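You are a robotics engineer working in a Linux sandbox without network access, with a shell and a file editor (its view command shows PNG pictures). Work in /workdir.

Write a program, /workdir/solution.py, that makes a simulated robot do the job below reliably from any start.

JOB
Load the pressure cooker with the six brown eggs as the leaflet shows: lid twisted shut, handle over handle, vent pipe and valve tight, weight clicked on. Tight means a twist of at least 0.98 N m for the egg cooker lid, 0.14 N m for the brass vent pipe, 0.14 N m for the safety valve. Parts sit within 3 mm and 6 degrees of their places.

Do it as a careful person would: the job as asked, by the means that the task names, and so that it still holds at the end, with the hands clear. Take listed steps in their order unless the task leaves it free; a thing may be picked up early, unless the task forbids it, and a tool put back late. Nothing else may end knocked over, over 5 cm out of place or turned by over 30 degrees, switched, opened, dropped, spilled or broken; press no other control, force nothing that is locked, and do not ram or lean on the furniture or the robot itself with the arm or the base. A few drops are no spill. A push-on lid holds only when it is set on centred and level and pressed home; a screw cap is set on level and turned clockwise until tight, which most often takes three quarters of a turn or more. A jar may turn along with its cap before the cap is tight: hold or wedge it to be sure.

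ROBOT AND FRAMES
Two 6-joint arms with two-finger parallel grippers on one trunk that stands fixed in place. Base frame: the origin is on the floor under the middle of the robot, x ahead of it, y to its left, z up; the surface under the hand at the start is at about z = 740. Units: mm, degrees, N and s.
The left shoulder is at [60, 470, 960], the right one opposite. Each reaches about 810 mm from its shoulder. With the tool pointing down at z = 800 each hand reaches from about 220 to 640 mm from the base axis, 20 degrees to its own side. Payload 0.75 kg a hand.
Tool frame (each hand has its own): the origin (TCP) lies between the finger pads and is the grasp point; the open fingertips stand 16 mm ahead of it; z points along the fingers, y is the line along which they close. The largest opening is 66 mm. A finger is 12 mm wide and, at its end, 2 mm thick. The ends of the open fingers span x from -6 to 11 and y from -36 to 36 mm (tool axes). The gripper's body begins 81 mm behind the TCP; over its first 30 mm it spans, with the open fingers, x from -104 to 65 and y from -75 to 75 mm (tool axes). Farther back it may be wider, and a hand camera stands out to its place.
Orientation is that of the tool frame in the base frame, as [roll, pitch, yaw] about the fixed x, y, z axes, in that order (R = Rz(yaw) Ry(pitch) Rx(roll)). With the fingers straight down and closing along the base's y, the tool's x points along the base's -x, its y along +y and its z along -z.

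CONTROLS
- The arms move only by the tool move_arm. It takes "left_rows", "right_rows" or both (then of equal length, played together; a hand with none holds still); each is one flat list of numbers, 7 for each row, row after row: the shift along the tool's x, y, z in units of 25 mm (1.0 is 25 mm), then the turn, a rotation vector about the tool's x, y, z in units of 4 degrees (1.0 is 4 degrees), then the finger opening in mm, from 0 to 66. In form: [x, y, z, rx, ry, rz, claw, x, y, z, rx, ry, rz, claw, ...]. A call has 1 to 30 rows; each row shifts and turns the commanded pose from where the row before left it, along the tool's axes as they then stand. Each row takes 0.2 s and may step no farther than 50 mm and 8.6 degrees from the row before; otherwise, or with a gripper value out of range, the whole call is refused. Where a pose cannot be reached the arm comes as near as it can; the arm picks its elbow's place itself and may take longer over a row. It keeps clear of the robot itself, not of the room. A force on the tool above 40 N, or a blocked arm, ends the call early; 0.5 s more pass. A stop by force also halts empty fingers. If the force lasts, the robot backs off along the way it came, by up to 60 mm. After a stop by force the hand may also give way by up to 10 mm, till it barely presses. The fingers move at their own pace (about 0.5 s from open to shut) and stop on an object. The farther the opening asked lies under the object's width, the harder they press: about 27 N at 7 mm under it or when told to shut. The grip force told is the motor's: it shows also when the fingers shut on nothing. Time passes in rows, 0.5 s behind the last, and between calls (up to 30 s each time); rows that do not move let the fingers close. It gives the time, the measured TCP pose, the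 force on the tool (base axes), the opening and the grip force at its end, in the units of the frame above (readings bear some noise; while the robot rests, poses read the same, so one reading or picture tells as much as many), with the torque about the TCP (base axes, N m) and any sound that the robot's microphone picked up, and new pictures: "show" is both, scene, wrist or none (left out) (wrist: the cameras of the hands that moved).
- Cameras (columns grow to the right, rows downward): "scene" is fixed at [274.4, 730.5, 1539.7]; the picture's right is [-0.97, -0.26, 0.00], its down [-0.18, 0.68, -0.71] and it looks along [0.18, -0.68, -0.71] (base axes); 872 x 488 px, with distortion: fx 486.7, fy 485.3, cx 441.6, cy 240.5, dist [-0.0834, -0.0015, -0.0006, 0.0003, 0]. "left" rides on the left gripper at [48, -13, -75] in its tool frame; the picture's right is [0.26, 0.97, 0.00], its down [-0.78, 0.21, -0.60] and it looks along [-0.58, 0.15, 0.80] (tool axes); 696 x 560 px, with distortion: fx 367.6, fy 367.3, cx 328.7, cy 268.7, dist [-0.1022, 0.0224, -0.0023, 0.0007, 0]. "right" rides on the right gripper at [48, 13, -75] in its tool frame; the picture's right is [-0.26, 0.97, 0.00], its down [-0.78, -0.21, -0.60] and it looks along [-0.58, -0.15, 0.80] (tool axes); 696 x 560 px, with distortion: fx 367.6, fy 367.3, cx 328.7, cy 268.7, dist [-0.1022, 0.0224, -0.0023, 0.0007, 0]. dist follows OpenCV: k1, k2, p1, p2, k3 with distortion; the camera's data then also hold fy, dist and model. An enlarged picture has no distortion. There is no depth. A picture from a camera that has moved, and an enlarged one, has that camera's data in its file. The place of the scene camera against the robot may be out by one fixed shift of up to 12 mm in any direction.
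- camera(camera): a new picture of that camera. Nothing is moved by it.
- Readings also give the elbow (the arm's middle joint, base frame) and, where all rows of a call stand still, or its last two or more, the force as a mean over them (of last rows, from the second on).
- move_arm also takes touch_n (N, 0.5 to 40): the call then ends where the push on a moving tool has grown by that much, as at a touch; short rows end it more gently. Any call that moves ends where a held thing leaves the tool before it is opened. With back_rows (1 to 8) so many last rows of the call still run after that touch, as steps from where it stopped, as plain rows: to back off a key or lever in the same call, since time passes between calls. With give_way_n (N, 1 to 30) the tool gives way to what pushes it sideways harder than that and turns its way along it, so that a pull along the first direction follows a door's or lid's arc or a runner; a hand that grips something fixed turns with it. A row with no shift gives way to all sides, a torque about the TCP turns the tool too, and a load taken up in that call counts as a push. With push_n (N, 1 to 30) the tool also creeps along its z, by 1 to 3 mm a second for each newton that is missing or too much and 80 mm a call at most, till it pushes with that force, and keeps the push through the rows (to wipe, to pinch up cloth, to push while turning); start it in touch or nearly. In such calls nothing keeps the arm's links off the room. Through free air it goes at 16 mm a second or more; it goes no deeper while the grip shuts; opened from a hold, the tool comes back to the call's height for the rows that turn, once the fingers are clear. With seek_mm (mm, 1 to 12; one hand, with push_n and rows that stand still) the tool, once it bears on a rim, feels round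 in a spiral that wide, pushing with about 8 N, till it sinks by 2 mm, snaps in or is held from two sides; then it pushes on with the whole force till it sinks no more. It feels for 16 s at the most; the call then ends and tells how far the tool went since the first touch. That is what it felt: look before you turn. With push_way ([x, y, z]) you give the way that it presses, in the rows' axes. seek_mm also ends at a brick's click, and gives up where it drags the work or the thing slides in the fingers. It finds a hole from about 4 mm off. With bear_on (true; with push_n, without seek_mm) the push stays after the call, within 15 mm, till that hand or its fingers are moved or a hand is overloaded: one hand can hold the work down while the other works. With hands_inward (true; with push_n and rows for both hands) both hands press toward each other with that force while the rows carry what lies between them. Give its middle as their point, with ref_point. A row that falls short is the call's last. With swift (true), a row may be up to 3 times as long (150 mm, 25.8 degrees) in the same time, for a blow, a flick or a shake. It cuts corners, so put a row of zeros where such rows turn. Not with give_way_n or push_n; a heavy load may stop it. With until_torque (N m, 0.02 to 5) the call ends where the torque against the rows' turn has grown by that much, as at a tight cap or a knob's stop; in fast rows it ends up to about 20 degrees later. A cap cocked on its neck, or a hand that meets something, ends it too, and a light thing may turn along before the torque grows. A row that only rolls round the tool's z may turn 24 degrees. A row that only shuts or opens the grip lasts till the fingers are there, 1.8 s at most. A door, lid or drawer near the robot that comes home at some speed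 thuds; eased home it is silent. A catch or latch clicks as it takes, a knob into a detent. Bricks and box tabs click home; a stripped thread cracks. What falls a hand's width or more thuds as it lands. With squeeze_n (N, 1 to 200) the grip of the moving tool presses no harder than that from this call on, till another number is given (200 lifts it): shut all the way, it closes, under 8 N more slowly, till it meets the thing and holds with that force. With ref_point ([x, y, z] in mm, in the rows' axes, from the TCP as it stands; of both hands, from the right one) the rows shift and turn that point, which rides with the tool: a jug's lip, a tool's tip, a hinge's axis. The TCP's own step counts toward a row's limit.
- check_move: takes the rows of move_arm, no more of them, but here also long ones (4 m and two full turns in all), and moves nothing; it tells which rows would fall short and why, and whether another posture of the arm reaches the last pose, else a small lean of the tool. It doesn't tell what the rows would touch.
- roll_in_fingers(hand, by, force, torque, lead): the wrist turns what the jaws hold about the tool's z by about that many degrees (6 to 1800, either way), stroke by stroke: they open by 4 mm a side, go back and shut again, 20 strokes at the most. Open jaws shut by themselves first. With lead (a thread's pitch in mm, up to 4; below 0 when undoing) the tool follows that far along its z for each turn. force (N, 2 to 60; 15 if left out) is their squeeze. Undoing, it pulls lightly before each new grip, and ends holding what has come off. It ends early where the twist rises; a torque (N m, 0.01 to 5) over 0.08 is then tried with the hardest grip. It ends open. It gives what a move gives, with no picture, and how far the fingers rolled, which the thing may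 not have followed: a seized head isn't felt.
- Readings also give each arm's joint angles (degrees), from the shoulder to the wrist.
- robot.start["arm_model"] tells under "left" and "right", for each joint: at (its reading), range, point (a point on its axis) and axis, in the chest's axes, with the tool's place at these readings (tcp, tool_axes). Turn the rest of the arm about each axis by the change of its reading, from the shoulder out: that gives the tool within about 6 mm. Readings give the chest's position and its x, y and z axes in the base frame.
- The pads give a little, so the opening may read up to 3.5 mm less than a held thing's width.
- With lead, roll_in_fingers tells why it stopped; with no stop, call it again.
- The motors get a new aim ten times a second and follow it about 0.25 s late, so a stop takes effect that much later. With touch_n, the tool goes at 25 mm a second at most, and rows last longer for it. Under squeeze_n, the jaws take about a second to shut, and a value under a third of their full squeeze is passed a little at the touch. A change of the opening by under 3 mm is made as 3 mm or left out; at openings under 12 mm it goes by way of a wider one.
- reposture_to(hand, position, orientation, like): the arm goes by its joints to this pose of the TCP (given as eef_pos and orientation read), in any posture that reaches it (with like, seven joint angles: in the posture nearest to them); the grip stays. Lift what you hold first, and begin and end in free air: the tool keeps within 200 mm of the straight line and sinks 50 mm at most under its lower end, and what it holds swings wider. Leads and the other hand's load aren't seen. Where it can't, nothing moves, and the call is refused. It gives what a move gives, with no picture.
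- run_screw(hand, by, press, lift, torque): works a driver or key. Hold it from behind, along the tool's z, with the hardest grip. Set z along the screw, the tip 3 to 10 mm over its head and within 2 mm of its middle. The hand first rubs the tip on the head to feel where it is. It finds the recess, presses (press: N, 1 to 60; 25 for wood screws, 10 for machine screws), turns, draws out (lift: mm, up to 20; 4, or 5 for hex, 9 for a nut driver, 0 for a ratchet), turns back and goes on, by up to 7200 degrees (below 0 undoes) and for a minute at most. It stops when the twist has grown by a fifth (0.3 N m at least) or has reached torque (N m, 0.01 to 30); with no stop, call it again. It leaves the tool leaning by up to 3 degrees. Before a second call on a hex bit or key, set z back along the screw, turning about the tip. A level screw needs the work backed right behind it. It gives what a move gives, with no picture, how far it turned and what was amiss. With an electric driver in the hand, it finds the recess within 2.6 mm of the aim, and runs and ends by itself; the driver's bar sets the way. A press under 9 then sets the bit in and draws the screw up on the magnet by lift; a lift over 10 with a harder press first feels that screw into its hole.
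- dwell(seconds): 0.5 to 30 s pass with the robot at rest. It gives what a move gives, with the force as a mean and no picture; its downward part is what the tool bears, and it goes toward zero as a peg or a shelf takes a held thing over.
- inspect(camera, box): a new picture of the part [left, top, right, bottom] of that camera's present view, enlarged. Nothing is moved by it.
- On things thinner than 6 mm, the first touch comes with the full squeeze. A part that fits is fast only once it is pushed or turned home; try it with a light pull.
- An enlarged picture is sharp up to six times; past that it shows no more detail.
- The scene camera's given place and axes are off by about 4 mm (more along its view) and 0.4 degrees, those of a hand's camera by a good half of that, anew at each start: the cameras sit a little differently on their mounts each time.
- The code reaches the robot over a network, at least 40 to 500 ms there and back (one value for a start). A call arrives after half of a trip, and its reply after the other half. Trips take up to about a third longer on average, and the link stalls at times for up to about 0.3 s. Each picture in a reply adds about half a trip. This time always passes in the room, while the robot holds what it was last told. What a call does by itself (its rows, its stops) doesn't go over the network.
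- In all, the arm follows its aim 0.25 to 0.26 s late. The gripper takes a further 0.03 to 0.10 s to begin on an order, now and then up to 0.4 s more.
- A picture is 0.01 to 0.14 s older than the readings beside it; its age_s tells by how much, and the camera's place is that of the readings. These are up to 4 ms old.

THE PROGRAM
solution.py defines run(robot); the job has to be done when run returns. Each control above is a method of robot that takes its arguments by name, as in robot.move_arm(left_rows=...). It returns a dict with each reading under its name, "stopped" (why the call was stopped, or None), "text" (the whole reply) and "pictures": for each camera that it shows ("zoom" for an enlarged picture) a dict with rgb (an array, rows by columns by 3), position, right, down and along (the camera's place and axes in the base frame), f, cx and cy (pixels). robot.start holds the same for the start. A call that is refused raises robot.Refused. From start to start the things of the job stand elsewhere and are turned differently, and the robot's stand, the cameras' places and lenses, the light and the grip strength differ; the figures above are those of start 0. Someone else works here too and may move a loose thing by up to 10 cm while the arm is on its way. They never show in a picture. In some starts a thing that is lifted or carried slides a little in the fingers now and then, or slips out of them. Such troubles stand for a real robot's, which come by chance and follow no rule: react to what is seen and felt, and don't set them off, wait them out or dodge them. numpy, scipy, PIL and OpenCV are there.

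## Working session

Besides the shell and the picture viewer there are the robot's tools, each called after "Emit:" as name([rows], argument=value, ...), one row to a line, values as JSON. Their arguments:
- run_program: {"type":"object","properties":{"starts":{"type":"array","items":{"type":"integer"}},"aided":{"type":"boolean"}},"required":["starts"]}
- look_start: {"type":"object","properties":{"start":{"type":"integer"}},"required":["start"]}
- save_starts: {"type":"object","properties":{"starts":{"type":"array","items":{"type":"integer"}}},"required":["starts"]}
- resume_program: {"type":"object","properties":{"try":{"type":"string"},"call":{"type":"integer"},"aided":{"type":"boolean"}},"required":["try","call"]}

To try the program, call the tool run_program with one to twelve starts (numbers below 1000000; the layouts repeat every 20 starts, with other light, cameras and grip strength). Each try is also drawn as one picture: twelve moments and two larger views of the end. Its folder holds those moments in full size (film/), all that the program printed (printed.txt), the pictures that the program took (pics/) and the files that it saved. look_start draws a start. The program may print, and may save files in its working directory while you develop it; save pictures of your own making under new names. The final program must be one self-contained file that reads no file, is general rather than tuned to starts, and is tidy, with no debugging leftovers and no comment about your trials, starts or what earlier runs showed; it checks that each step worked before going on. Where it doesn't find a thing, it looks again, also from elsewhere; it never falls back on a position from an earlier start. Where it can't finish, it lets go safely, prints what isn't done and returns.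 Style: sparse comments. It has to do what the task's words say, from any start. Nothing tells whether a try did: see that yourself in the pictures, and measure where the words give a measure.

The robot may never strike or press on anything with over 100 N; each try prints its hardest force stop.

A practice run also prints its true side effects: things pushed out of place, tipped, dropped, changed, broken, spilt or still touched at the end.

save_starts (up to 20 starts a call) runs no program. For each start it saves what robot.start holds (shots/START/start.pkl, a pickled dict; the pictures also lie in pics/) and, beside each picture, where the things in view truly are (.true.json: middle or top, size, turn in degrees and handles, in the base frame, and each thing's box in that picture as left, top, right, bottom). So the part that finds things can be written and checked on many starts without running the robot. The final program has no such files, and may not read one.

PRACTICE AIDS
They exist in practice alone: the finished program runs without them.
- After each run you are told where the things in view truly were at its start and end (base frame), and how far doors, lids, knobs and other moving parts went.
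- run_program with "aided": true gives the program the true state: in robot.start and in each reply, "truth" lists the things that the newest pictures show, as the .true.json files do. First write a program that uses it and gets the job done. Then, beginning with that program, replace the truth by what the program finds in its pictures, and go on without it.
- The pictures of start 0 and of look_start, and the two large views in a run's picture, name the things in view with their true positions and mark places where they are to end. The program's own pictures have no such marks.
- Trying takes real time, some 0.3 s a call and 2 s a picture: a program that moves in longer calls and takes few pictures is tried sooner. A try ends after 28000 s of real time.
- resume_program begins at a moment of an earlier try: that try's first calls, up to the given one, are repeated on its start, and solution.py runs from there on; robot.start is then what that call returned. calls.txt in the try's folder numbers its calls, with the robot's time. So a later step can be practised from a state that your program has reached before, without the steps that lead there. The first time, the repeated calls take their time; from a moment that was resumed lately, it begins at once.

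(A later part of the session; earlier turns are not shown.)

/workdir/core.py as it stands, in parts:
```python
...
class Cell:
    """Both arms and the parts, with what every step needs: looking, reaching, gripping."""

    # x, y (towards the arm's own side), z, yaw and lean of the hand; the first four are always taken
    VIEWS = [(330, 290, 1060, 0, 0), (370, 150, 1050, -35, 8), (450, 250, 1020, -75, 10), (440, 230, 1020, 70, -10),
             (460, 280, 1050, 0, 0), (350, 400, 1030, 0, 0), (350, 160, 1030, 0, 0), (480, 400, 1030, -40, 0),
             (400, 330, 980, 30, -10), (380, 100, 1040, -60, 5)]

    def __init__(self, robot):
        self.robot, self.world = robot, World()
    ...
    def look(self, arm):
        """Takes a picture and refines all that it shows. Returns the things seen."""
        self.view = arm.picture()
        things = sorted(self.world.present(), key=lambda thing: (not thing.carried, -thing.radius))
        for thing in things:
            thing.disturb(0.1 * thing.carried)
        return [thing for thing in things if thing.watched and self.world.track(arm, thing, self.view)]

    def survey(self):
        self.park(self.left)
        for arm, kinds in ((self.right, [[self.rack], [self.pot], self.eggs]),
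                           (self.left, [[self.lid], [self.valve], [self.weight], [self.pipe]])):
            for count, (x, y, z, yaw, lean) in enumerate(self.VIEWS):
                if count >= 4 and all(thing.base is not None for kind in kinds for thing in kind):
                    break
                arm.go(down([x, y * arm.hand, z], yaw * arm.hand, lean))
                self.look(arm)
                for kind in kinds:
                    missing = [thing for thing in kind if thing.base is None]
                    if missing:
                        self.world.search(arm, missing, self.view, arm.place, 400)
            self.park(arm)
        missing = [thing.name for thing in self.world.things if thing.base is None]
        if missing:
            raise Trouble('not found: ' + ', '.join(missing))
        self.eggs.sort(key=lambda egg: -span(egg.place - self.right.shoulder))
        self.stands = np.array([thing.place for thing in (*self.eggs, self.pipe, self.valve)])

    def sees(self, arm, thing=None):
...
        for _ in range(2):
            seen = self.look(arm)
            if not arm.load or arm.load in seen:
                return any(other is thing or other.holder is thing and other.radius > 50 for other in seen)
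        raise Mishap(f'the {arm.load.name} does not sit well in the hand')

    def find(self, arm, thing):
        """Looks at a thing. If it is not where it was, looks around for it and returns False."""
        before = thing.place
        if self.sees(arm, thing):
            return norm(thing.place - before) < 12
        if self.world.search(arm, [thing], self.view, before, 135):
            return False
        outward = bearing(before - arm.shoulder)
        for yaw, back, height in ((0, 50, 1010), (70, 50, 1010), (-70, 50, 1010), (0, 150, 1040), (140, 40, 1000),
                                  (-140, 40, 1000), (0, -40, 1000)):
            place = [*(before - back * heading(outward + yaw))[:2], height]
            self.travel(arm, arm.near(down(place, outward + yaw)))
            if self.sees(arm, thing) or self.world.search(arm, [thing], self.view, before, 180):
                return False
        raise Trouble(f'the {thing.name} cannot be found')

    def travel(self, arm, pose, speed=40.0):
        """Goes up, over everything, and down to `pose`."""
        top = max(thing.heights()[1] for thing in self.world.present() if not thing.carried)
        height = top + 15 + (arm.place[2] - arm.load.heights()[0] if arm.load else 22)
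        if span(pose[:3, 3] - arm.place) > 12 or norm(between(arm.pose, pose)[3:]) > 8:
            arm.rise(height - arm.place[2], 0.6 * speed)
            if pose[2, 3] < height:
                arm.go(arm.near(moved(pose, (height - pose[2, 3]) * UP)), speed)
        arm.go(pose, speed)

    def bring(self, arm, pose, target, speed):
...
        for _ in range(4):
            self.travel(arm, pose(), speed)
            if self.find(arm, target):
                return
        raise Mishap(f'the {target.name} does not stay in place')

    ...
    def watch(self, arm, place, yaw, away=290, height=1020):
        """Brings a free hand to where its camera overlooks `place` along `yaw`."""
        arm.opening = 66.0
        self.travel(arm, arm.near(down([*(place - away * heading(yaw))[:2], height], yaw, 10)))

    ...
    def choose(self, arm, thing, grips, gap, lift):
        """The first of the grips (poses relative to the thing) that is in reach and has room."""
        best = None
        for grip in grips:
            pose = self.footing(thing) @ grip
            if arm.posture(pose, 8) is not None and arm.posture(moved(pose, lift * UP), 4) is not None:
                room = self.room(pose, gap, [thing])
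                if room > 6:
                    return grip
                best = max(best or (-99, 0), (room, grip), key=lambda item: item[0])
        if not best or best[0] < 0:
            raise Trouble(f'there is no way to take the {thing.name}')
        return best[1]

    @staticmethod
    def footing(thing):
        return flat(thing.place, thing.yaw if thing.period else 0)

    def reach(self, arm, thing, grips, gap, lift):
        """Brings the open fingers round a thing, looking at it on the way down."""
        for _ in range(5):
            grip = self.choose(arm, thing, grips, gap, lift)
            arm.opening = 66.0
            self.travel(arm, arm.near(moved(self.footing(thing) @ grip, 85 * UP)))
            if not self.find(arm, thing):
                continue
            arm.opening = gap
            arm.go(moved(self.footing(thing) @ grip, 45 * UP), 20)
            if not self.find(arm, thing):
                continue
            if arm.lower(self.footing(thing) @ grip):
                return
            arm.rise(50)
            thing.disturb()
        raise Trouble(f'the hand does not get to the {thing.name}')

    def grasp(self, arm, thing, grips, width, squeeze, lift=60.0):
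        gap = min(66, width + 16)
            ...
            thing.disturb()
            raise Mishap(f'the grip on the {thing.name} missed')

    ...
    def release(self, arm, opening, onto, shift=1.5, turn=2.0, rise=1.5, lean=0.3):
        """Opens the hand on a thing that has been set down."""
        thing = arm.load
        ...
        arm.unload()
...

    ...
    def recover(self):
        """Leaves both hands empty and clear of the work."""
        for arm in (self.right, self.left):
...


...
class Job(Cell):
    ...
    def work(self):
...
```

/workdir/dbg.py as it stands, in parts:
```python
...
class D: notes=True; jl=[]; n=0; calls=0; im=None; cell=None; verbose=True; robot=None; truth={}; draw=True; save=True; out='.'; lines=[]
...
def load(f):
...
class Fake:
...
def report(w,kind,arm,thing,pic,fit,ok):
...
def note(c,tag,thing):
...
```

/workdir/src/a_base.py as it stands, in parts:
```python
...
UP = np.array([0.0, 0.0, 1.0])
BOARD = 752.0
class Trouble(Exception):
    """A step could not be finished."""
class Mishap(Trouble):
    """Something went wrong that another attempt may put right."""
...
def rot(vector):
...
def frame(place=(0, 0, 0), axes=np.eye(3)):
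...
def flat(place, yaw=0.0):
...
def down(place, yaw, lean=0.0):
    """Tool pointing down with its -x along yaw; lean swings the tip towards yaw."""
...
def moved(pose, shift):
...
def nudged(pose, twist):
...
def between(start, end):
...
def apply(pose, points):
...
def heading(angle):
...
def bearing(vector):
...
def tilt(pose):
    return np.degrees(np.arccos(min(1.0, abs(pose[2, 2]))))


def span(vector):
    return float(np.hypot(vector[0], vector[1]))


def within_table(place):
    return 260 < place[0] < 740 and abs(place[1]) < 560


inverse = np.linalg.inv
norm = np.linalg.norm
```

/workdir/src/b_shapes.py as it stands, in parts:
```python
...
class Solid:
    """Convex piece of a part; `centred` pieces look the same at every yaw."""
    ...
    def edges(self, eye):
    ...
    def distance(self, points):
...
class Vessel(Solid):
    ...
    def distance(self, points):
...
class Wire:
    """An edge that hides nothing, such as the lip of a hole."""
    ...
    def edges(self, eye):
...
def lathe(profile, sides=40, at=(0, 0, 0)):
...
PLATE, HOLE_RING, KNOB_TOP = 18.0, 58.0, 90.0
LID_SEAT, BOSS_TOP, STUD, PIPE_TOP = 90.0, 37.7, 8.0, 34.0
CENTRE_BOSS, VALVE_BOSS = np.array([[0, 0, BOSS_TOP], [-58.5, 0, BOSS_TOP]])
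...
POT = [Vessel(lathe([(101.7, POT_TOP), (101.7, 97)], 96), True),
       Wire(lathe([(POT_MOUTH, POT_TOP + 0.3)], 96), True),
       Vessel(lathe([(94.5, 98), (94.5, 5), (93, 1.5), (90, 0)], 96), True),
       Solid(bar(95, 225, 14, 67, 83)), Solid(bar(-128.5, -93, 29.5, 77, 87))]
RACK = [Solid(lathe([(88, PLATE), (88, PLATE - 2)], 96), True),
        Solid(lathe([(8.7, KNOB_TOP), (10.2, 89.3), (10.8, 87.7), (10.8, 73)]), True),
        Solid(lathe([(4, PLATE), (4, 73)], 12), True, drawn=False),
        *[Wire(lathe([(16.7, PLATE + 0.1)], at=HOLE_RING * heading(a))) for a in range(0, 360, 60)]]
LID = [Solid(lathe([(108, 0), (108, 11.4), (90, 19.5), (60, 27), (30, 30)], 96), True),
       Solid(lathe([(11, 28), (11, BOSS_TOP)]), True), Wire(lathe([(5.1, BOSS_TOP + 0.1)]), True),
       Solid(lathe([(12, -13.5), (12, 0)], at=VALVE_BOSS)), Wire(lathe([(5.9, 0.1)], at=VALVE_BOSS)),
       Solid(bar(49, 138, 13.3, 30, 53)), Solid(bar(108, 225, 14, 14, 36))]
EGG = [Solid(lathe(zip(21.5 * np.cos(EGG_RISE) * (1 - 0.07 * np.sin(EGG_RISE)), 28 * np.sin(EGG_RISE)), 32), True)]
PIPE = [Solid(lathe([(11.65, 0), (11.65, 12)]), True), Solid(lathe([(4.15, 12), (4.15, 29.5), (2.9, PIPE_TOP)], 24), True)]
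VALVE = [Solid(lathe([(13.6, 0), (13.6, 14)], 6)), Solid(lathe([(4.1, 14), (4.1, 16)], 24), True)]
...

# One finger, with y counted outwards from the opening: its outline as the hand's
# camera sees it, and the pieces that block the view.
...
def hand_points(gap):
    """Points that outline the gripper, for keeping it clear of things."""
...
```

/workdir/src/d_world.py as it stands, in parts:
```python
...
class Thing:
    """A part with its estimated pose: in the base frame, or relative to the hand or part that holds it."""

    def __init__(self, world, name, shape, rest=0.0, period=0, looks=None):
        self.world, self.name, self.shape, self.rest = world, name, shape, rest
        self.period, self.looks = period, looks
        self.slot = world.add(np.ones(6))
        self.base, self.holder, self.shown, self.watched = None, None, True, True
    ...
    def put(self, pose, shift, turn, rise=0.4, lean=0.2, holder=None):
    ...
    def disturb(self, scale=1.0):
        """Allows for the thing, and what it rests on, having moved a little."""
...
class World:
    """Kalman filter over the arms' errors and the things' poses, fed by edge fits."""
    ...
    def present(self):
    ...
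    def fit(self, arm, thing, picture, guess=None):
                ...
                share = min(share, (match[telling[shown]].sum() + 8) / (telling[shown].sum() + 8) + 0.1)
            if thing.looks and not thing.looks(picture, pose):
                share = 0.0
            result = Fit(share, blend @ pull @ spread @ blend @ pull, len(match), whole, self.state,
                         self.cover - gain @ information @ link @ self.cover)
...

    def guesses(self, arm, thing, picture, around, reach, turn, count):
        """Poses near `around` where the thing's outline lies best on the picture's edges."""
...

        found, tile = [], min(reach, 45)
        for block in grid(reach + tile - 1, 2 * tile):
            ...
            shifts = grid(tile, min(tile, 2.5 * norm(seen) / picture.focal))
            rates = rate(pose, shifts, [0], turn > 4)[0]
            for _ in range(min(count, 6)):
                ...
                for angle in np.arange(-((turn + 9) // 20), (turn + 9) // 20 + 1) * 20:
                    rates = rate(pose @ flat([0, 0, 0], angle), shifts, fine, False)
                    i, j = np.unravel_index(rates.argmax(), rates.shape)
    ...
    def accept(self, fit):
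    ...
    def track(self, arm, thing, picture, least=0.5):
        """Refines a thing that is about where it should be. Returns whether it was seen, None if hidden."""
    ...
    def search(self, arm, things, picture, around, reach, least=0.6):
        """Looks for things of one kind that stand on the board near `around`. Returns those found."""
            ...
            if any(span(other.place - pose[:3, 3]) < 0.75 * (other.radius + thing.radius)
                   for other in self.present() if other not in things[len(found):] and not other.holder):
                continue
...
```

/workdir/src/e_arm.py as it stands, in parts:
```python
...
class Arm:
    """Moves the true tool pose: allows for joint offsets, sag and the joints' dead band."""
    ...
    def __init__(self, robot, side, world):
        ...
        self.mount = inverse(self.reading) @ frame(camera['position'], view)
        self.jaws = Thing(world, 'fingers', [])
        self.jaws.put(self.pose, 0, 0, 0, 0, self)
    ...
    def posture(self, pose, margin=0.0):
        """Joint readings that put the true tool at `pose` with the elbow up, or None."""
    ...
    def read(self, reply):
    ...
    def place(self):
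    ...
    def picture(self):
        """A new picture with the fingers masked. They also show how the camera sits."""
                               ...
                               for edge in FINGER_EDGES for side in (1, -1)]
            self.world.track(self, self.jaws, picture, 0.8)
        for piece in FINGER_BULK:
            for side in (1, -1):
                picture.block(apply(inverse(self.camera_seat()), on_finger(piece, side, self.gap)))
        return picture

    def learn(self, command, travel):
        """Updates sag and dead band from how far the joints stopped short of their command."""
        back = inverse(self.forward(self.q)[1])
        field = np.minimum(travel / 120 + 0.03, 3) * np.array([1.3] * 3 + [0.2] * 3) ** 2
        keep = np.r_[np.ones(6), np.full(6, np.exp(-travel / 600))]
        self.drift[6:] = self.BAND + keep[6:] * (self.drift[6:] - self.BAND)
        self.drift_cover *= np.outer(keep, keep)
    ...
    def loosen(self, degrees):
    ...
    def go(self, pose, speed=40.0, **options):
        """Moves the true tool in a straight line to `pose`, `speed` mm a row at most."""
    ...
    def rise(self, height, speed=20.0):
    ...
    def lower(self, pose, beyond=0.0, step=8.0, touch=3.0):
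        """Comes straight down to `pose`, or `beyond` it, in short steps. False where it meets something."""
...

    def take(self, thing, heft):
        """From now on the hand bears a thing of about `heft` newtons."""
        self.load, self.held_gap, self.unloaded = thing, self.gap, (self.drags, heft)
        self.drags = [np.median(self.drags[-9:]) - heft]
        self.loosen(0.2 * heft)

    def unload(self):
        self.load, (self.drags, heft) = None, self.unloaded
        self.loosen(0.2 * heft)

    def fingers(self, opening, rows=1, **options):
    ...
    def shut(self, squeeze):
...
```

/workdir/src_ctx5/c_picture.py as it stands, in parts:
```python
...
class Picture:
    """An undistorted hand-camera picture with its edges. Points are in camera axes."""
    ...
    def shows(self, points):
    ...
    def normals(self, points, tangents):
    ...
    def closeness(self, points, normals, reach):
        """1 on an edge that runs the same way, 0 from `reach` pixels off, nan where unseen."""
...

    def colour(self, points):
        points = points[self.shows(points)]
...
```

View /workdir/pics/m.png

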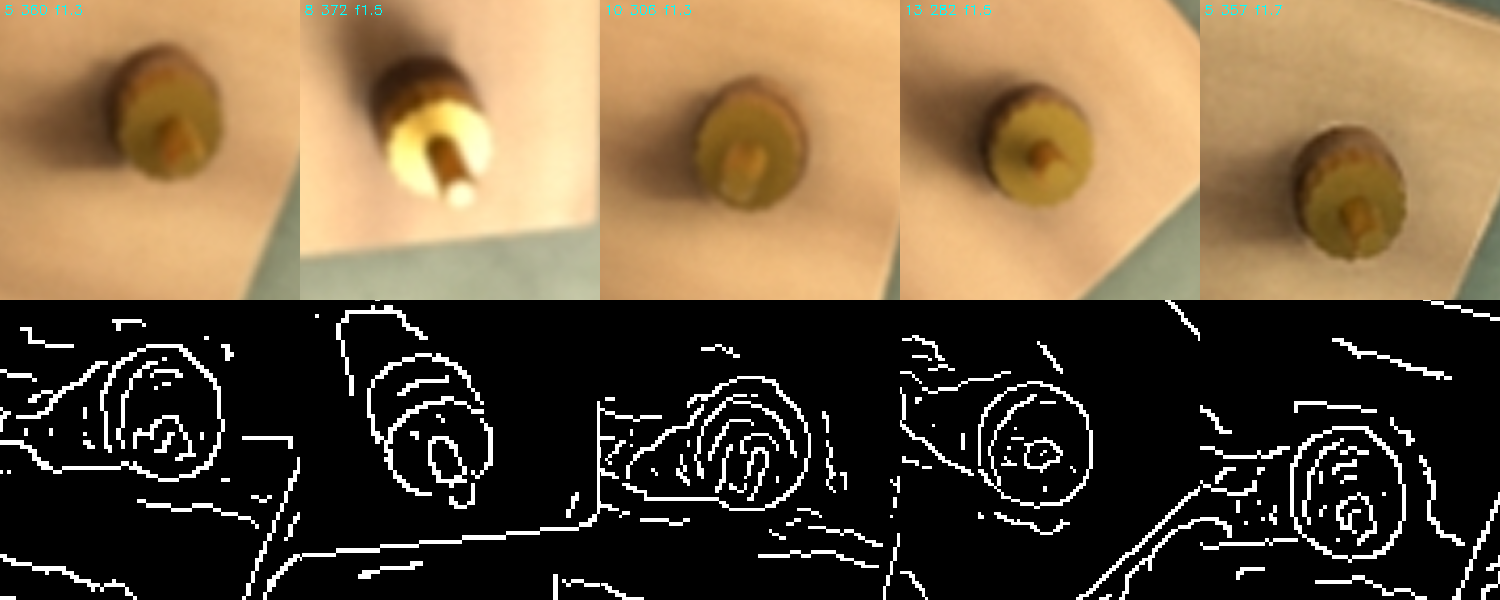

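```bash
cd /workdir; grep -h "pipe 0\.\|valve 0\.\|weight 0\." runs/032_start27/log.txt | cut -c1-260 | tail -42; python3 - <<'E'
from dbg import *
D.robot=Fake(None)
c,side,z=load('runs/031_start26/zoom_pipe0.pkl'); p=z['pictures']['zoom']; print({k:(v if k!='rgb' else v.shape) for k,v in p.items()}); print(z['text'][:300]); a=getattr(c,side); print(a.reading@a.mount); print(a.limits)
E
```

```text
     fingers 0.91/1/81; S:lid 0.85/2/150 [545.7 264.4 752. ] 213.8; S:safety valve 0.88/0/70 [374.9 301.9 764. ] 59.5; S:weight 0.74/0/60 [373.9 236.4 752. ]; S:NO vent pipe 0.49/0/70 [371.4 363.1 764. ]
     lid 0.87/0/160 [547.2 272.2 752. ] 215.4; weight 0.77/0/59 [377.  240.2 752. ]; safety valve 0.82/0/70 [376.2 305.5 763.9] 0.7; S:vent pipe 0.76/0/66 [375.8 370.6 764. ]
     lid 0.69/3/150 [547.4 271.5 751.7] 214.9; pot 0.65/0/59 [ 437.3 -109.3  751.6] 219.8; safety valve 0.80/1/70 [378.  306.1 764. ] 0.4
     lid 0.53/7/174 [548.9 270.9 751.8] 214.9; safety valve 0.79/1/70 [379.  305.6 763.9] 0.2
     safety valve 0.87/1/49 [379.2 306.2 763.9] 0.2; vent pipe 0.78/0/70 [379.2 371.2 764. ]
     safety valve 0.83/1/48 [379.3 306.2 763.9] 0.2; vent pipe 0.74/0/67 [379.2 371.2 764. ]
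     vent pipe 0.79/0/69 [ 0.4 -0.1 19.7]; safety valve 0.83/1/48 [379.3 306.2 763.9] 0.2
     vent pipe 0.81/0/68 [ 0.2 -0.  19.9]; lid 0.81/1/127 [445.4  78.9 842.1] 260.9; weight 0.57/0/24 [379.6 241.  752. ]; safety valve 0.62/0/70 [379.5 306.1 763.9] 0.2
     vent pipe 0.82/0/68 [ 0.1 -0.  20. ]; lid 0.79/2/117 [445.4  78.8 842.2] 260.9; safety valve 0.68/0/70 [379.6 306.  763.9] 0.2
     vent pipe 0.73/0/68 [ 0.2  0.  20. ]; lid 0.67/2/156 [445.4  77.9 842.3] 260.8
     lid 0.77/2/144 [445.5  77.7 842.3] 260.3; safety valve 0.57/2/70 [379.8 305.9 763.8] 0.2; vent pipe 0.77/2/87 [445.1  78.2 882.7]
     lid 0.81/2/134 [445.4  78.4 842.3] 260.4; safety valve 0.63/0/67 [379.9 305.8 763.8] 0.2; vent pipe 0.76/0/88 [445.5  78.8 881.8]
     lid 0.79/1/144 [445.3  78.8 842.4] 260.5; safety valve 0.63/0/67 [380.  305.8 763.8] 0.2; vent pipe 0.77/0/87 [445.3  79.  881.1]
     lid 0.79/0/156 [445.   79.8 842.4] 261.6; vent pipe 0.78/0/70 [445.   80.1 879.8]
     weight 0.69/0/43 [380.  240.6 752. ]; safety valve 0.88/0/70 [379.9 305.8 763.8] 0.2
     weight 0.66/1/62 [380.1 240.5 752. ]; safety valve 0.79/1/70 [379.9 305.8 763.8] 0.2
     safety valve 0.80/5/65 [ 0.9 -0.1 22.1] 30.0 t0.9; weight 0.63/0/53 [380.  240.5 752. ]
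     safety valve 0.79/1/65 [ 0.5 -0.  22.5] 30.0; lid 0.93/1/98 [444.5  80.3 842.4] 261.5; vent pipe 0.84/0/55 [444.5  80.6 880.1]
     safety valve 0.83/0/65 [ 0.5 -0.  22.6] 30.0 t0.6; lid 0.91/2/83 [444.6  80.1 842.4] 261.5; weight 0.71/0/29 [379.9 240.5 752. ]; vent pipe 0.65/1/57 [444.7  80.4 880.2]
     safety valve 0.83/0/65 [ 0.6 -0.  22.6] 30.0 t0.8; lid 0.83/1/78 [444.5  79.9 842.4] 261.4; weight 0.68/1/28 [379.9 240.5 752. ]; vent pipe 0.76/2/43 [444.9  80.8 880.3]
     lid 0.92/1/81 [444.6  80.6 842.4] 261.0; safety valve 0.84/1/95 [453.6 138.6 882.4] 19.8; vent pipe 0.68/0/75 [444.8  81.  880.3]
     lid 0.91/0/80 [444.2  81.3 842.4] 261.1; safety valve 0.84/1/101 [453.1 139.4 881.2] 20.0; vent pipe 0.52/0/79 [444.5  81.8 880.3]
     lid 0.90/1/83 [444.4  83.1 842.4] 261.2; safety valve 0.79/2/98 [453.2 141.2 880.3] 19.5; vent pipe 0.60/1/75 [444.8  83.6 880.4]
     lid 0.92/1/89 [442.9  84.6 842.4] 260.5; safety valve 0.85/1/68 [453.  142.1 879.5] 18.2
     lid 0.54/3/74 [442.9  84.6 842.4] 260.3; weight 0.80/1/80 [379.6 240.6 752. ]; safety valve 0.85/1/67 [452.8 142.3 880. ] 18.1
     NO lid 0.48/2/59 [442.8  84.6 842.5] 260.4; weight 0.80/1/96 [379.4 240.6 752. ]
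     weight 0.76/1/79 [ 2.5 -0.1 23.8] t14.2; NO lid 0.43/1/31 [442.7  84.6 842.5] 260.3
     weight 0.73/0/80 [ 2.4 -0.  24.1] t14.2; lid 0.83/2/87 [442.4  85.1 842.5] 260.1; safety valve 0.86/1/70 [452.6 142.7 880. ] 18.2; vent pipe 0.78/1/67 [442.6  85.5 880.4]
     weight 0.70/0/78 [ 2.4 -0.  24.2] t14.3; lid 0.69/7/94 [444.8  85.7 842.6] 258.7; safety valve 0.80/9/70 [454.8 143.2 879.8] 17.8; vent pipe 0.74/4/63 [444.1  85.8 880.2]
     lid 0.89/4/102 [443.5  85.8 842.6] 259.4; weight 0.86/2/86 [443.4  85.4 894.6]; safety valve 0.86/3/70 [454.  143.2 879.8] 18.0
     lid 0.85/2/88 [443.5  85.8 842.6] 259.4; weight 0.74/1/55 [443.5  85.6 894.4]; safety valve 0.87/2/70 [454.  143.1 879.8] 18.0
{'position': array([ 233.9, -142. , 1029.5]), 'right': array([-0.5,  0.9,  0.1]), 'down': array([0.6, 0.3, 0.7]), 'along': array([ 0.6,  0.4, -0.7]), 'f': 2340.1, 'cx': -109.9, 'cy': -418.3, 'age_s': 0.03, 'rgb': (562, 696, 3)}
6.37 times; it has an f, cx and cy of its own
[[  -0.5    0.6    0.6  236.4]
 [   0.9    0.3    0.4 -141.2]
 [   0.1    0.7   -0.7 1028.4]
 [   0.     0.     0.     1. ]]
[[-175.  175.]
 [-104.   70.]
 [   2.  178.]
 [-175.  175.]
 [-105.  126.]
 [-175.  175.]]
```

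```bash
cd /workdir; python3 - <<'E'
def sub(f,a,b,n=1):
    s=open(f).read(); assert s.count(a)>=1,(f,a); open(f,'w').write(s.replace(a,b) if n==0 else s.replace(a,b,n))
f='src/a_base.py'
sub(f,"""    return np.degrees(np.arccos(min(1.0, abs(pose[2, 2]))))
""","""    return np.degrees(np.arccos(min(1.0, abs(pose[2, 2]))))


def slant(pose):
    \"\"\"Like tilt, but 180 for what is upside down.\"\"\"
    return tilt(pose) if pose[2, 2] > 0 else 180 - tilt(pose)


def grid(half, step):
    line = np.arange(-(half // step), half // step + 1) * step
    return np.stack([*np.meshgrid(line, line), np.zeros((len(line),) * 2)], -1).reshape(-1, 3)
""")
f='src/b_shapes.py'
s=open(f).read(); i=s.index('PIPE = ['); j=s.index('# One finger')
s=s[:i]+'''PIPE = [Solid(lathe([(11.65, 0), (11.65, 12)]), True), Solid(lathe([(4, -STUD), (4, 0)], 24), True),
        Solid(lathe([(4.15, 12), (4.15, 29.5), (2.9, PIPE_TOP)], 24), True)]
VALVE = [Solid(lathe([(13.6, 0), (13.6, 14)], 6)), Solid(lathe([(5, -STUD), (5, 0)], 24), True),
         Solid(lathe([(4.1, 14), (4.1, 16)], 24), True)]
WEIGHT = [Solid(lathe([(14, 0), (14, 23)]), True), Solid(lathe([(14, 23), (14, 27.8), (9, 36)]), True),
          Wire(lathe([(4.7, -0.1)]), True)]
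STAND = [Solid(lathe([(13.5, -STAND_TOP), (13.5, 0)]), True), Wire(lathe([(5.5, 0.1)]), True)]
WAYS_UP = [rot(yaw * UP) @ rot([0, angle, 0]) for angle in range(0, 181, 15)
           for yaw in np.linspace(0, 360, max(1, round(26 * np.sin(np.radians(angle)))), False)]

'''+s[j:]
s=s.replace("LID_SEAT, BOSS_TOP, STUD, PIPE_TOP = 90.0, 37.7, 8.0, 34.0","LID_SEAT, BOSS_TOP, STUD, PIPE_TOP, STAND_TOP = 90.0, 37.7, 8.0, 34.0, 12.0")
open(f,'w').write(s)
f='src/c_picture.py'
s=open(f).read(); i=s.index('    def colour(')
s=s[:i]+'''    def patches(self, tint, angle):
        """Rays to the patches about `angle` wide that stand out in a colour, the clearest first."""
        size, mask = angle * self.focal, np.float32(self.open)
        level = self.tone @ np.float32(tint) * mask
        inner, outer = (cv2.GaussianBlur(level, (0, 0), s) / (cv2.GaussianBlur(mask, (0, 0), s) + 1e-3)
                        for s in (size / 4, size))
        contrast = (inner - outer) * mask
        row, column = np.nonzero((contrast == cv2.dilate(contrast, np.ones((int(2 * size),) * 2))) & (contrast > 5))
        self.contrast = np.sort(contrast[row, column])[::-1]  # dev
        order = np.argsort(-contrast[row, column])
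        return np.c_[(np.c_[column, row] - self.centre) / self.focal, np.ones(len(row))][order]

'''
open(f,'w').write(s)
f='src/d_world.py'
sub(f,"""rest=0.0, period=0, looks=None):""","""rest=0.0, period=0, tint=None, width=0.0, squeeze=200, heft=0.3):""")
sub(f,"""        self.period, self.looks = period, looks
""","""        self.period, self.tint, self.width, self.squeeze, self.heft = period, tint, width, squeeze, heft
        self.home, self.stand = None, None
""")
sub(f,"""            if thing.looks and not thing.looks(picture, pose):
                share = 0.0
""","")
s=open(f).read(); i=s.index('    def guesses('); j=s.index('        found, tile = [], min(reach, 45)')
s=s[:i]+'''    @staticmethod
    def rate(view, thing, picture, pose, shifts, turns=(0,), any_yaw=False):
        """How well the outline lies on the picture's edges, for each turn and shift from `pose`."""
        points, tangents, keep, _ = outline(thing.shape, inverse(view @ pose)[:3, 3], 10 / picture.focal)
        if any_yaw and thing.radius > 50:
            keep |= keep.sum() < 25
            points, tangents = points[keep][::1 + keep.sum() // 120], tangents[keep][::1 + keep.sum() // 120]
        rates = []
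        for angle in turns:
            seen_pose = view @ pose @ flat([0, 0, 0], angle)
            seen = apply(seen_pose, points)
            near = picture.closeness(seen + (shifts @ view[:3, :3].T)[:, None],
                                     picture.normals(seen, tangents @ seen_pose[:3, :3].T), 4.5)
            rates.append(np.nansum(near, 1) / (0.8 * np.isfinite(near).sum(1) + 0.2 * len(points) + 3))
        return np.array(rates)

    def guesses(self, arm, thing, picture, around, reach, turn, count):
        """Poses near `around` where the thing's outline lies best on the picture's edges."""
        view = inverse(arm.camera)
        rate = partial(self.rate, view, thing, picture)
'''+s[j:]
s=s.replace("rates = rate(pose, shifts, [0], turn > 4)[0]","rates = rate(pose, shifts, any_yaw=turn > 4)[0]").replace("shifts, fine, False)","shifts, fine)")
s=s.replace("for other in self.present() if other not in things[len(found):] and not other.holder):","for other in self.present() if other not in [*things[len(found):], thing.stand] and not other.holder):")
s+='''
    def tumbled(self, arm, thing, picture, spot):
        """Looks for a small thing that lies any way up with its middle near `spot`."""
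        view, before = inverse(arm.camera), (thing.base, thing.holder, self.state.copy(), self.cover.copy())
        shifts, rated, fitted = grid(thing.radius, 3 * norm(apply(view, spot)) / picture.focal), [], []
        for axes in WAYS_UP:
            for turn in range(0, thing.period or 1, 20):
                pose = frame(spot, axes) @ flat(-thing.solids[0].middle, turn)
                rates = self.rate(view, thing, picture, pose, shifts)[0]
                rated.append((rates.max(), moved(pose, shifts[rates.argmax()])))
        for _, pose in sorted(rated, key=lambda item: -item[0])[:12]:
            for _ in range(2):
                thing.put(pose, 20, 15, 7, 15)
                fit = self.fit(arm, thing, picture)
                pose = nudged(pose, fit.state[thing.slot]) if fit.count else pose
            fitted.append((fit.merit() * min(1, fit.whole / 0.7), pose))
        merit, pose = max(fitted, key=lambda item: item[0])
        self.fitted = fitted  # dev
        if slant(pose) < 10:
            thing.put(flat(pose[:3, 3], bearing(pose[:3, 0])), 20, 15, 7, 1.5)
        else:
            thing.put(pose, 20, 15, 7, 15)
        fit = self.fit(arm, thing, picture)
        seen = merit > 0.58 and fit.share > 0.5 and all(
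            norm(other.place - thing.place) > 30 for other in self.present()
            if other is not thing and other.shape is thing.shape)
        self.report('tumbled', arm, thing, picture, fit, seen)  # dev
        if seen:
            self.accept(fit)
        else:
            thing.base, thing.holder, self.state, self.cover = before
        return seen
'''
open(f,'w').write(s)
f='src/e_arm.py'
sub(f,"""        self.jaws = Thing(""","""        self.focal, self.centre = camera['f'], np.array([camera['cx'], camera['cy']])
        self.size = np.array(camera['rgb'].shape[1::-1])
        self.jaws = Thing(""")
sub(f,"""            self.world.track(self, self.jaws, picture, 0.8)
        for piece""","""            self.world.track(self, self.jaws, picture, 0.8)
        return self.masked(picture)

    def enlargement(self, place, pixels_per_mm=2.6):
        seen = apply(inverse(self.camera), place)
        half = self.size / 2 * min(0.95, self.focal / seen[2] / pixels_per_mm)
        middle = np.clip(self.centre + self.focal * seen[:2] / seen[2], half, self.size - 1 - half)
        box = [int(v) for v in (*(middle - half), *(middle + half))]
        return self.masked(Picture(self.robot.inspect(camera=self.side, box=box)['pictures']['zoom']))

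    def masked(self, picture):
        for piece""")
sub(f,"""    def take(self, thing, heft):
        \"\"\"From now on the hand bears a thing of about `heft` newtons.\"\"\"
        self.load, self.held_gap, self.unloaded = thing, self.gap, (self.drags, heft)
        self.drags = [np.median(self.drags[-9:]) - heft]
        self.loosen(0.2 * heft)

    def unload(self):
        self.load, (self.drags, heft) = None, self.unloaded
        self.loosen(0.2 * heft)
""","""    def take(self, thing):
        self.load, self.held_gap, self.empty_drags = thing, self.gap, self.drags
        self.drags = [np.median(self.drags[-9:]) - thing.heft]
        self.loosen(0.2 * thing.heft)

    def unload(self):
        self.loosen(0.2 * self.load.heft)
        self.load, self.drags = None, self.empty_drags
""")
E
cat > src/f_cell.py <<'E'


# ---------------------------------------------------------------- looking and handling

class Cell:
    """Both arms and the parts, with what every step needs: looking, reaching, gripping."""

    # x, y (towards the arm's own side), z, yaw and lean of the hand; the first four are always taken
    VIEWS = [(330, 290, 1060, 0, 0), (370, 150, 1050, -35, 8), (450, 250, 1020, -75, 10), (440, 230, 1020, 70, -10),
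             (460, 280, 1050, 0, 0), (350, 400, 1030, 0, 0), (350, 160, 1030, 0, 0), (480, 400, 1030, -40, 0),
             (400, 330, 980, 30, -10), (380, 100, 1040, -60, 5)]

    def __init__(self, robot):
        self.robot, self.world = robot, World()
        world = self.world
        self.left, self.right = Arm(robot, 'left', world), Arm(robot, 'right', world)
        self.pot = Thing(world, 'pot', POT, period=360)
        self.lid = Thing(world, 'lid', LID, period=360, width=27.5, heft=3)
        self.rack = Thing(world, 'rack', RACK, period=60, width=21, heft=1.2)
        self.eggs = [Thing(world, 'egg', EGG, 33, tint=RED, width=42, squeeze=8, heft=0.6) for _ in range(6)]
        self.pipe = Thing(world, 'vent pipe', PIPE, STAND_TOP, tint=YELLOW, width=22.5)
        self.valve = Thing(world, 'safety valve', VALVE, STAND_TOP, 60, RED, width=23.5)
        self.weight = Thing(world, 'weight', WEIGHT, tint=BLACK, width=27, heft=0.7)
        self.parts = [self.pot, self.lid, self.rack, *self.eggs, self.pipe, self.valve, self.weight]
        for part in (self.pipe, self.valve):
            part.stand = Thing(world, 'stand', STAND)
        self.view, self.lost = None, []

    # ------------------------------------------------------------ looking

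    def look(self, arm):
        """Takes a picture and refines all that it shows. Returns the things seen."""
        self.view = arm.picture()
        things = sorted(self.world.present(), key=lambda thing: (not thing.carried, -thing.radius))
        for thing in things:
            thing.disturb(0.1 * thing.carried)
        return [thing for thing in things if thing.watched and self.world.track(arm, thing, self.view)]

    def sees(self, arm, thing=None):
        """Looks, and tells whether the thing or a large part in it shows. The hand's load has to."""
        for _ in range(2):
            seen = self.look(arm)
            if not arm.load or arm.load in seen:
                return any(other is thing or other.holder is thing and other.radius > 50 for other in seen)
        raise Mishap(f'the {arm.load.name} does not sit well in the hand')

    def scan(self, arm, thing, around, reach):
        """Searches the last picture. For a small thing, the patches of its colour are enlarged."""
        if not thing.tint:
            return bool(self.world.search(arm, [thing], self.view, around, reach))
        camera, spots = arm.camera, []
        others = [other for other in self.world.present() if other is not thing and not other.carried]
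        for ray in self.view.patches(thing.tint, 1.5 * thing.radius / norm(around - camera[:3, 3]))[:30]:
            line = apply(camera, np.arange(50, 700, 2)[:, None] * ray / norm(ray))
            heights = np.array([line[:, 2] - BOARD] + [other.distance(line) for other in others])
            hit = (heights.min(0) < 1).argmax()
            under, spot = heights[:, hit].argmin(), line[max(0, hit - int(thing.width / 4))]
            if hit and within_table(spot) and span(spot - around) < reach and not (under and others[under - 1].tint):
                spots.append(spot)
        return any(self.world.tumbled(arm, thing, arm.enlargement(spot), spot) for spot in spots[:3])

    def view_from(self, arm, number):
        x, y, z, yaw, lean = self.VIEWS[number]
        self.travel(arm, down([x, y * arm.hand, z], yaw * arm.hand, lean))

    def survey(self):
        self.park(self.left)
        for arm, kinds in ((self.right, [[self.rack], [self.pot], self.eggs]),
                           (self.left, [[self.lid], [self.valve], [self.weight], [self.pipe]])):
            for number in range(len(self.VIEWS)):
                if number >= 4 and all(thing.base is not None for kind in kinds for thing in kind):
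                    break
                self.view_from(arm, number)
                self.look(arm)
                for kind in kinds:
                    missing = [thing for thing in kind if thing.base is None]
                    if missing and not self.world.search(arm, missing, self.view, arm.place, 400) and number >= 3:
                        self.scan(arm, missing[0], np.r_[arm.place[:2], BOARD], 400)
            self.park(arm)
        missing = [part.name for part in self.parts if part.base is None]
        if missing:
            raise Trouble('not found: ' + ', '.join(missing))
        self.eggs.sort(key=lambda egg: -span(egg.place - self.right.shoulder))
        self.holders = np.array([thing.place for thing in (*self.eggs, self.pipe, self.valve)])

    def find(self, arm, thing):
        """Looks at a thing. If it is not where it was, looks around for it and returns False."""
        before = thing.place
        if self.sees(arm, thing):
            return norm(thing.place - before) < 12
        if not self.scan(arm, thing, before, 135):
            self.hunt(arm, thing, before)
        return False

    def hunt(self, arm, thing, around):
        outward = bearing(around - arm.shoulder)
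        for yaw, back in ((0, 50), (70, 50), (-70, 50), (0, 150), (140, 40), (-140, 40), (0, -40)):
            self.travel(arm, arm.near(down([*(around - back * heading(outward + yaw))[:2], 1010], outward + yaw)))
            if self.sees(arm, thing) or self.scan(arm, thing, around, 180):
                return
        for number in range(len(self.VIEWS)):
            self.view_from(arm, number)
            if self.sees(arm, thing) or self.scan(arm, thing, around, 400):
                return
        raise Trouble(f'the {thing.name} cannot be found')

    # ------------------------------------------------------------ getting there

    def travel(self, arm, pose, speed=40.0):
        """Goes up, over everything, and down to `pose`."""
        top = max([BOARD] + [thing.heights()[1] for thing in self.world.present() if not thing.carried])
        bulk = hand_points(arm.gap)
        if arm.load:
            bulk = np.vstack([bulk, *(apply(arm.load.local, solid.points) for solid in arm.load.solids)])
        height = top + 17 - min((bulk @ end[2, :3]).min() for end in (arm.pose, pose))
        if span(pose[:3, 3] - arm.place) > 12 or norm(between(arm.pose, pose)[3:]) > 8:
            arm.rise(height - arm.place[2], 0.6 * speed)
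            if pose[2, 3] < height:
                arm.go(arm.near(moved(pose, (height - pose[2, 3]) * UP)), speed)
        arm.go(pose, speed)

    def bring(self, arm, pose, target, speed):
        """Travels to `pose()`, which depends on the target's place, until the target is seen there."""
        for _ in range(4):
            self.travel(arm, pose(), speed)
            if self.find(arm, target):
                return
        raise Mishap(f'the {target.name} does not stay in place')

    def park(self, arm):
        arm.rise(980 - arm.place[2])
        arm.go(down([260, 400 * arm.hand, 1060], 0))

    def watch(self, arm, place, yaw, away=290, height=1020):
        """Brings a free hand to where its camera overlooks `place` along `yaw`."""
        arm.opening = 66.0
        self.travel(arm, arm.near(down([*(place - away * heading(yaw))[:2], height], yaw, 10)))

    def room(self, arm, pose, gap, thing, lift):
        """How far the hand at `pose` stays from the board and the other things; -inf if out of reach."""
        if arm.posture(pose, 8) is None or arm.posture(moved(pose, lift * UP), 4) is None:
            return -np.inf
        outline = hand_points(gap)
        points = apply(pose, outline)
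        rooms = [other.distance(points).min() for other in self.world.present()
                 if other not in (thing, thing.stand) and not other.carried]
        return min(points[outline[:, 2] < -30, 2].min() - BOARD, *rooms)

    def choose(self, arm, thing, grips, gap, lift):
        """The first of the grips (poses relative to the thing) that is in reach and has room."""
        rooms = []
        for grip in grips:
            rooms.append(self.room(arm, self.footing(thing) @ grip, gap, thing, lift))
            if rooms[-1] > 6:
                break
        if max(rooms) < 0:
            raise Mishap(f'there is no way to take the {thing.name}')
        return grips[np.argmax(rooms)]

    @staticmethod
    def footing(thing):
        """Level axes at the thing; for a fallen one at its waist, with x towards its top."""
        if thing.fallen:
            return flat(apply(thing.pose, thing.waist), bearing(thing.pose[:3, 2]))
        return flat(thing.place, thing.yaw if thing.period else 0)

    # ------------------------------------------------------------ gripping

    def reach(self, arm, thing, grips, gap, lift):
        """Brings the open fingers round a thing, looking at it on the way down."""
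        fallen = thing.fallen

        def hand(back):
            pose = self.footing(thing) @ grip
            return moved(pose, back * (UP if tilt(pose) < 36 else -pose[:3, 2]))

        for _ in range(5):
            if thing.fallen != fallen:
                break
            grip = self.choose(arm, thing, grips, gap, lift)
            arm.opening = 66.0
            self.travel(arm, arm.near(hand(85)))
            if not self.find(arm, thing) or thing.fallen != fallen:
                continue
            arm.opening = gap
            arm.go(hand(45), 20)
            if not self.find(arm, thing):
                continue
            if arm.lower(hand(0)):
                return
            arm.rise(50)
            thing.disturb()
        raise Mishap(f'the hand does not get to the {thing.name}')

    def grasp(self, arm, thing, grips, width, lift):
        self.reach(arm, thing, grips, min(66, width + 16), lift)
        arm.shut(thing.squeeze)
        if abs(arm.gap - width) > 4:
            self.lose(arm, thing, thing.pose)
            raise Mishap(f'the grip on the {thing.name} missed')

    def pick(self, arm, thing, grips, lift):
        self.grasp(arm, thing, grips, thing.width, lift)
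        if thing.home is None:
            thing.home = self.footing(thing)
            if thing.stand:
                thing.stand.put(thing.home, 1.5, 0)
        thing.origin = thing.pose, thing.holder, lift
        thing.put(thing.pose, 1.5, 2, 1.5, 1.5, arm)
        arm.take(thing)
        self.note('gripped', thing)  # dev
        arm.rise(lift, 12)
        self.sees(arm)
        self.note('lifted', thing)  # dev

    def release(self, arm, opening, onto=None, shift=1.5, turn=2.0, rise=1.5, lean=0.3):
        """Opens the hand on a thing that has been set down."""
        thing = arm.load
        thing.put(thing.pose if thing.fallen else flat(thing.place, thing.yaw), shift, turn, rise, lean, onto)
        arm.unload()
        arm.fingers(opening, 3)

    # ------------------------------------------------------------ putting things right

    def lose(self, arm, thing, pose):
        thing.put(pose, 4, 4, 2, 2, None if thing.carried else thing.holder)
        thing.shown = not thing.tint
        self.lost.append((arm, thing))

    def recover(self):
        """Leaves both hands empty and clear of the work."""
        for arm in (self.right, self.left):
            thing = arm.load
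            if thing:
                pose, holder, lift = thing.origin
                with suppress(Mishap):
                    if arm.holding:
                        hand = pose @ inverse(thing.local)
                        self.travel(arm, arm.near(moved(hand, lift * UP)), 20)
                        arm.lower(hand, 8)
                self.lose(arm, thing, moved(pose, (thing.place - pose[:3, 3]) * [1, 1, 0]))
                arm.unload()
            arm.fingers(min(66, arm.gap + 16 + 30 * (arm.gap < 10)), 3)
            arm.opening = arm.gap
            self.park(arm)
            arm.opening = 66.0

    def retrieve(self):
        """Finds what got lost, and stands up what has fallen."""
        while self.lost:
            arm, thing = self.lost[-1]
            self.hunt(arm, thing, thing.place)
            thing.shown = True
            self.lost.pop()
            self.note('found', thing)  # dev
            if arm is not (self.right if thing in self.eggs else self.left) or not thing.tint:
                self.park(arm)
        for thing in self.parts:
            for _ in range(4):
                if thing.fallen:
                    self.stand_up(self.right if thing in self.eggs else self.left, thing)

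    def stand_up(self, arm, thing):
        """Takes a fallen thing home upright, or else lays it on a clear place from where that can be done."""
        gap, deep = thing.width + 16, 0.17 * thing.width
        vacant = (self.rack if arm is self.right else self.lid).home[:3, 3]
        clear = vacant + 40 * heading(bearing(arm.shoulder - vacant)) + thing.width / 2 * UP

        def home():
            return thing.stand.place if thing.stand else thing.home[:3, 3]

        def grip(lean, flip=0):
            return down([0, 0, 0], 180, lean) @ flat([0, 0, deep - 17.5], flip) @ frame([-3, 0, 0])

        def free(pose):
            return self.room(arm, pose, gap, thing, 60) > 4

        leans = sorted(range(-45, 56, 5), key=lambda lean: abs(lean - slant(thing.pose) / 2 - 5))
        grips = [grip(lean, flip) for flip in (0, 180) for lean in leans]
        upright = [flat(home(), yaw) for yaw in range(0, 360, 20)]
        lying = [flat(clear, yaw) @ frame(axes=rot([0, 90, 0])) @ flat(-thing.waist, spin)
                 for yaw in range(0, 360, 20) if all(free(flat(clear, yaw + play) @ grip(50)) for play in (-15, 15))
                 for spin in bearing(inverse(thing.pose)[:3, :3] @ heading(self.footing(thing)[0, 0]))]
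E
```

```text
(no output)
```

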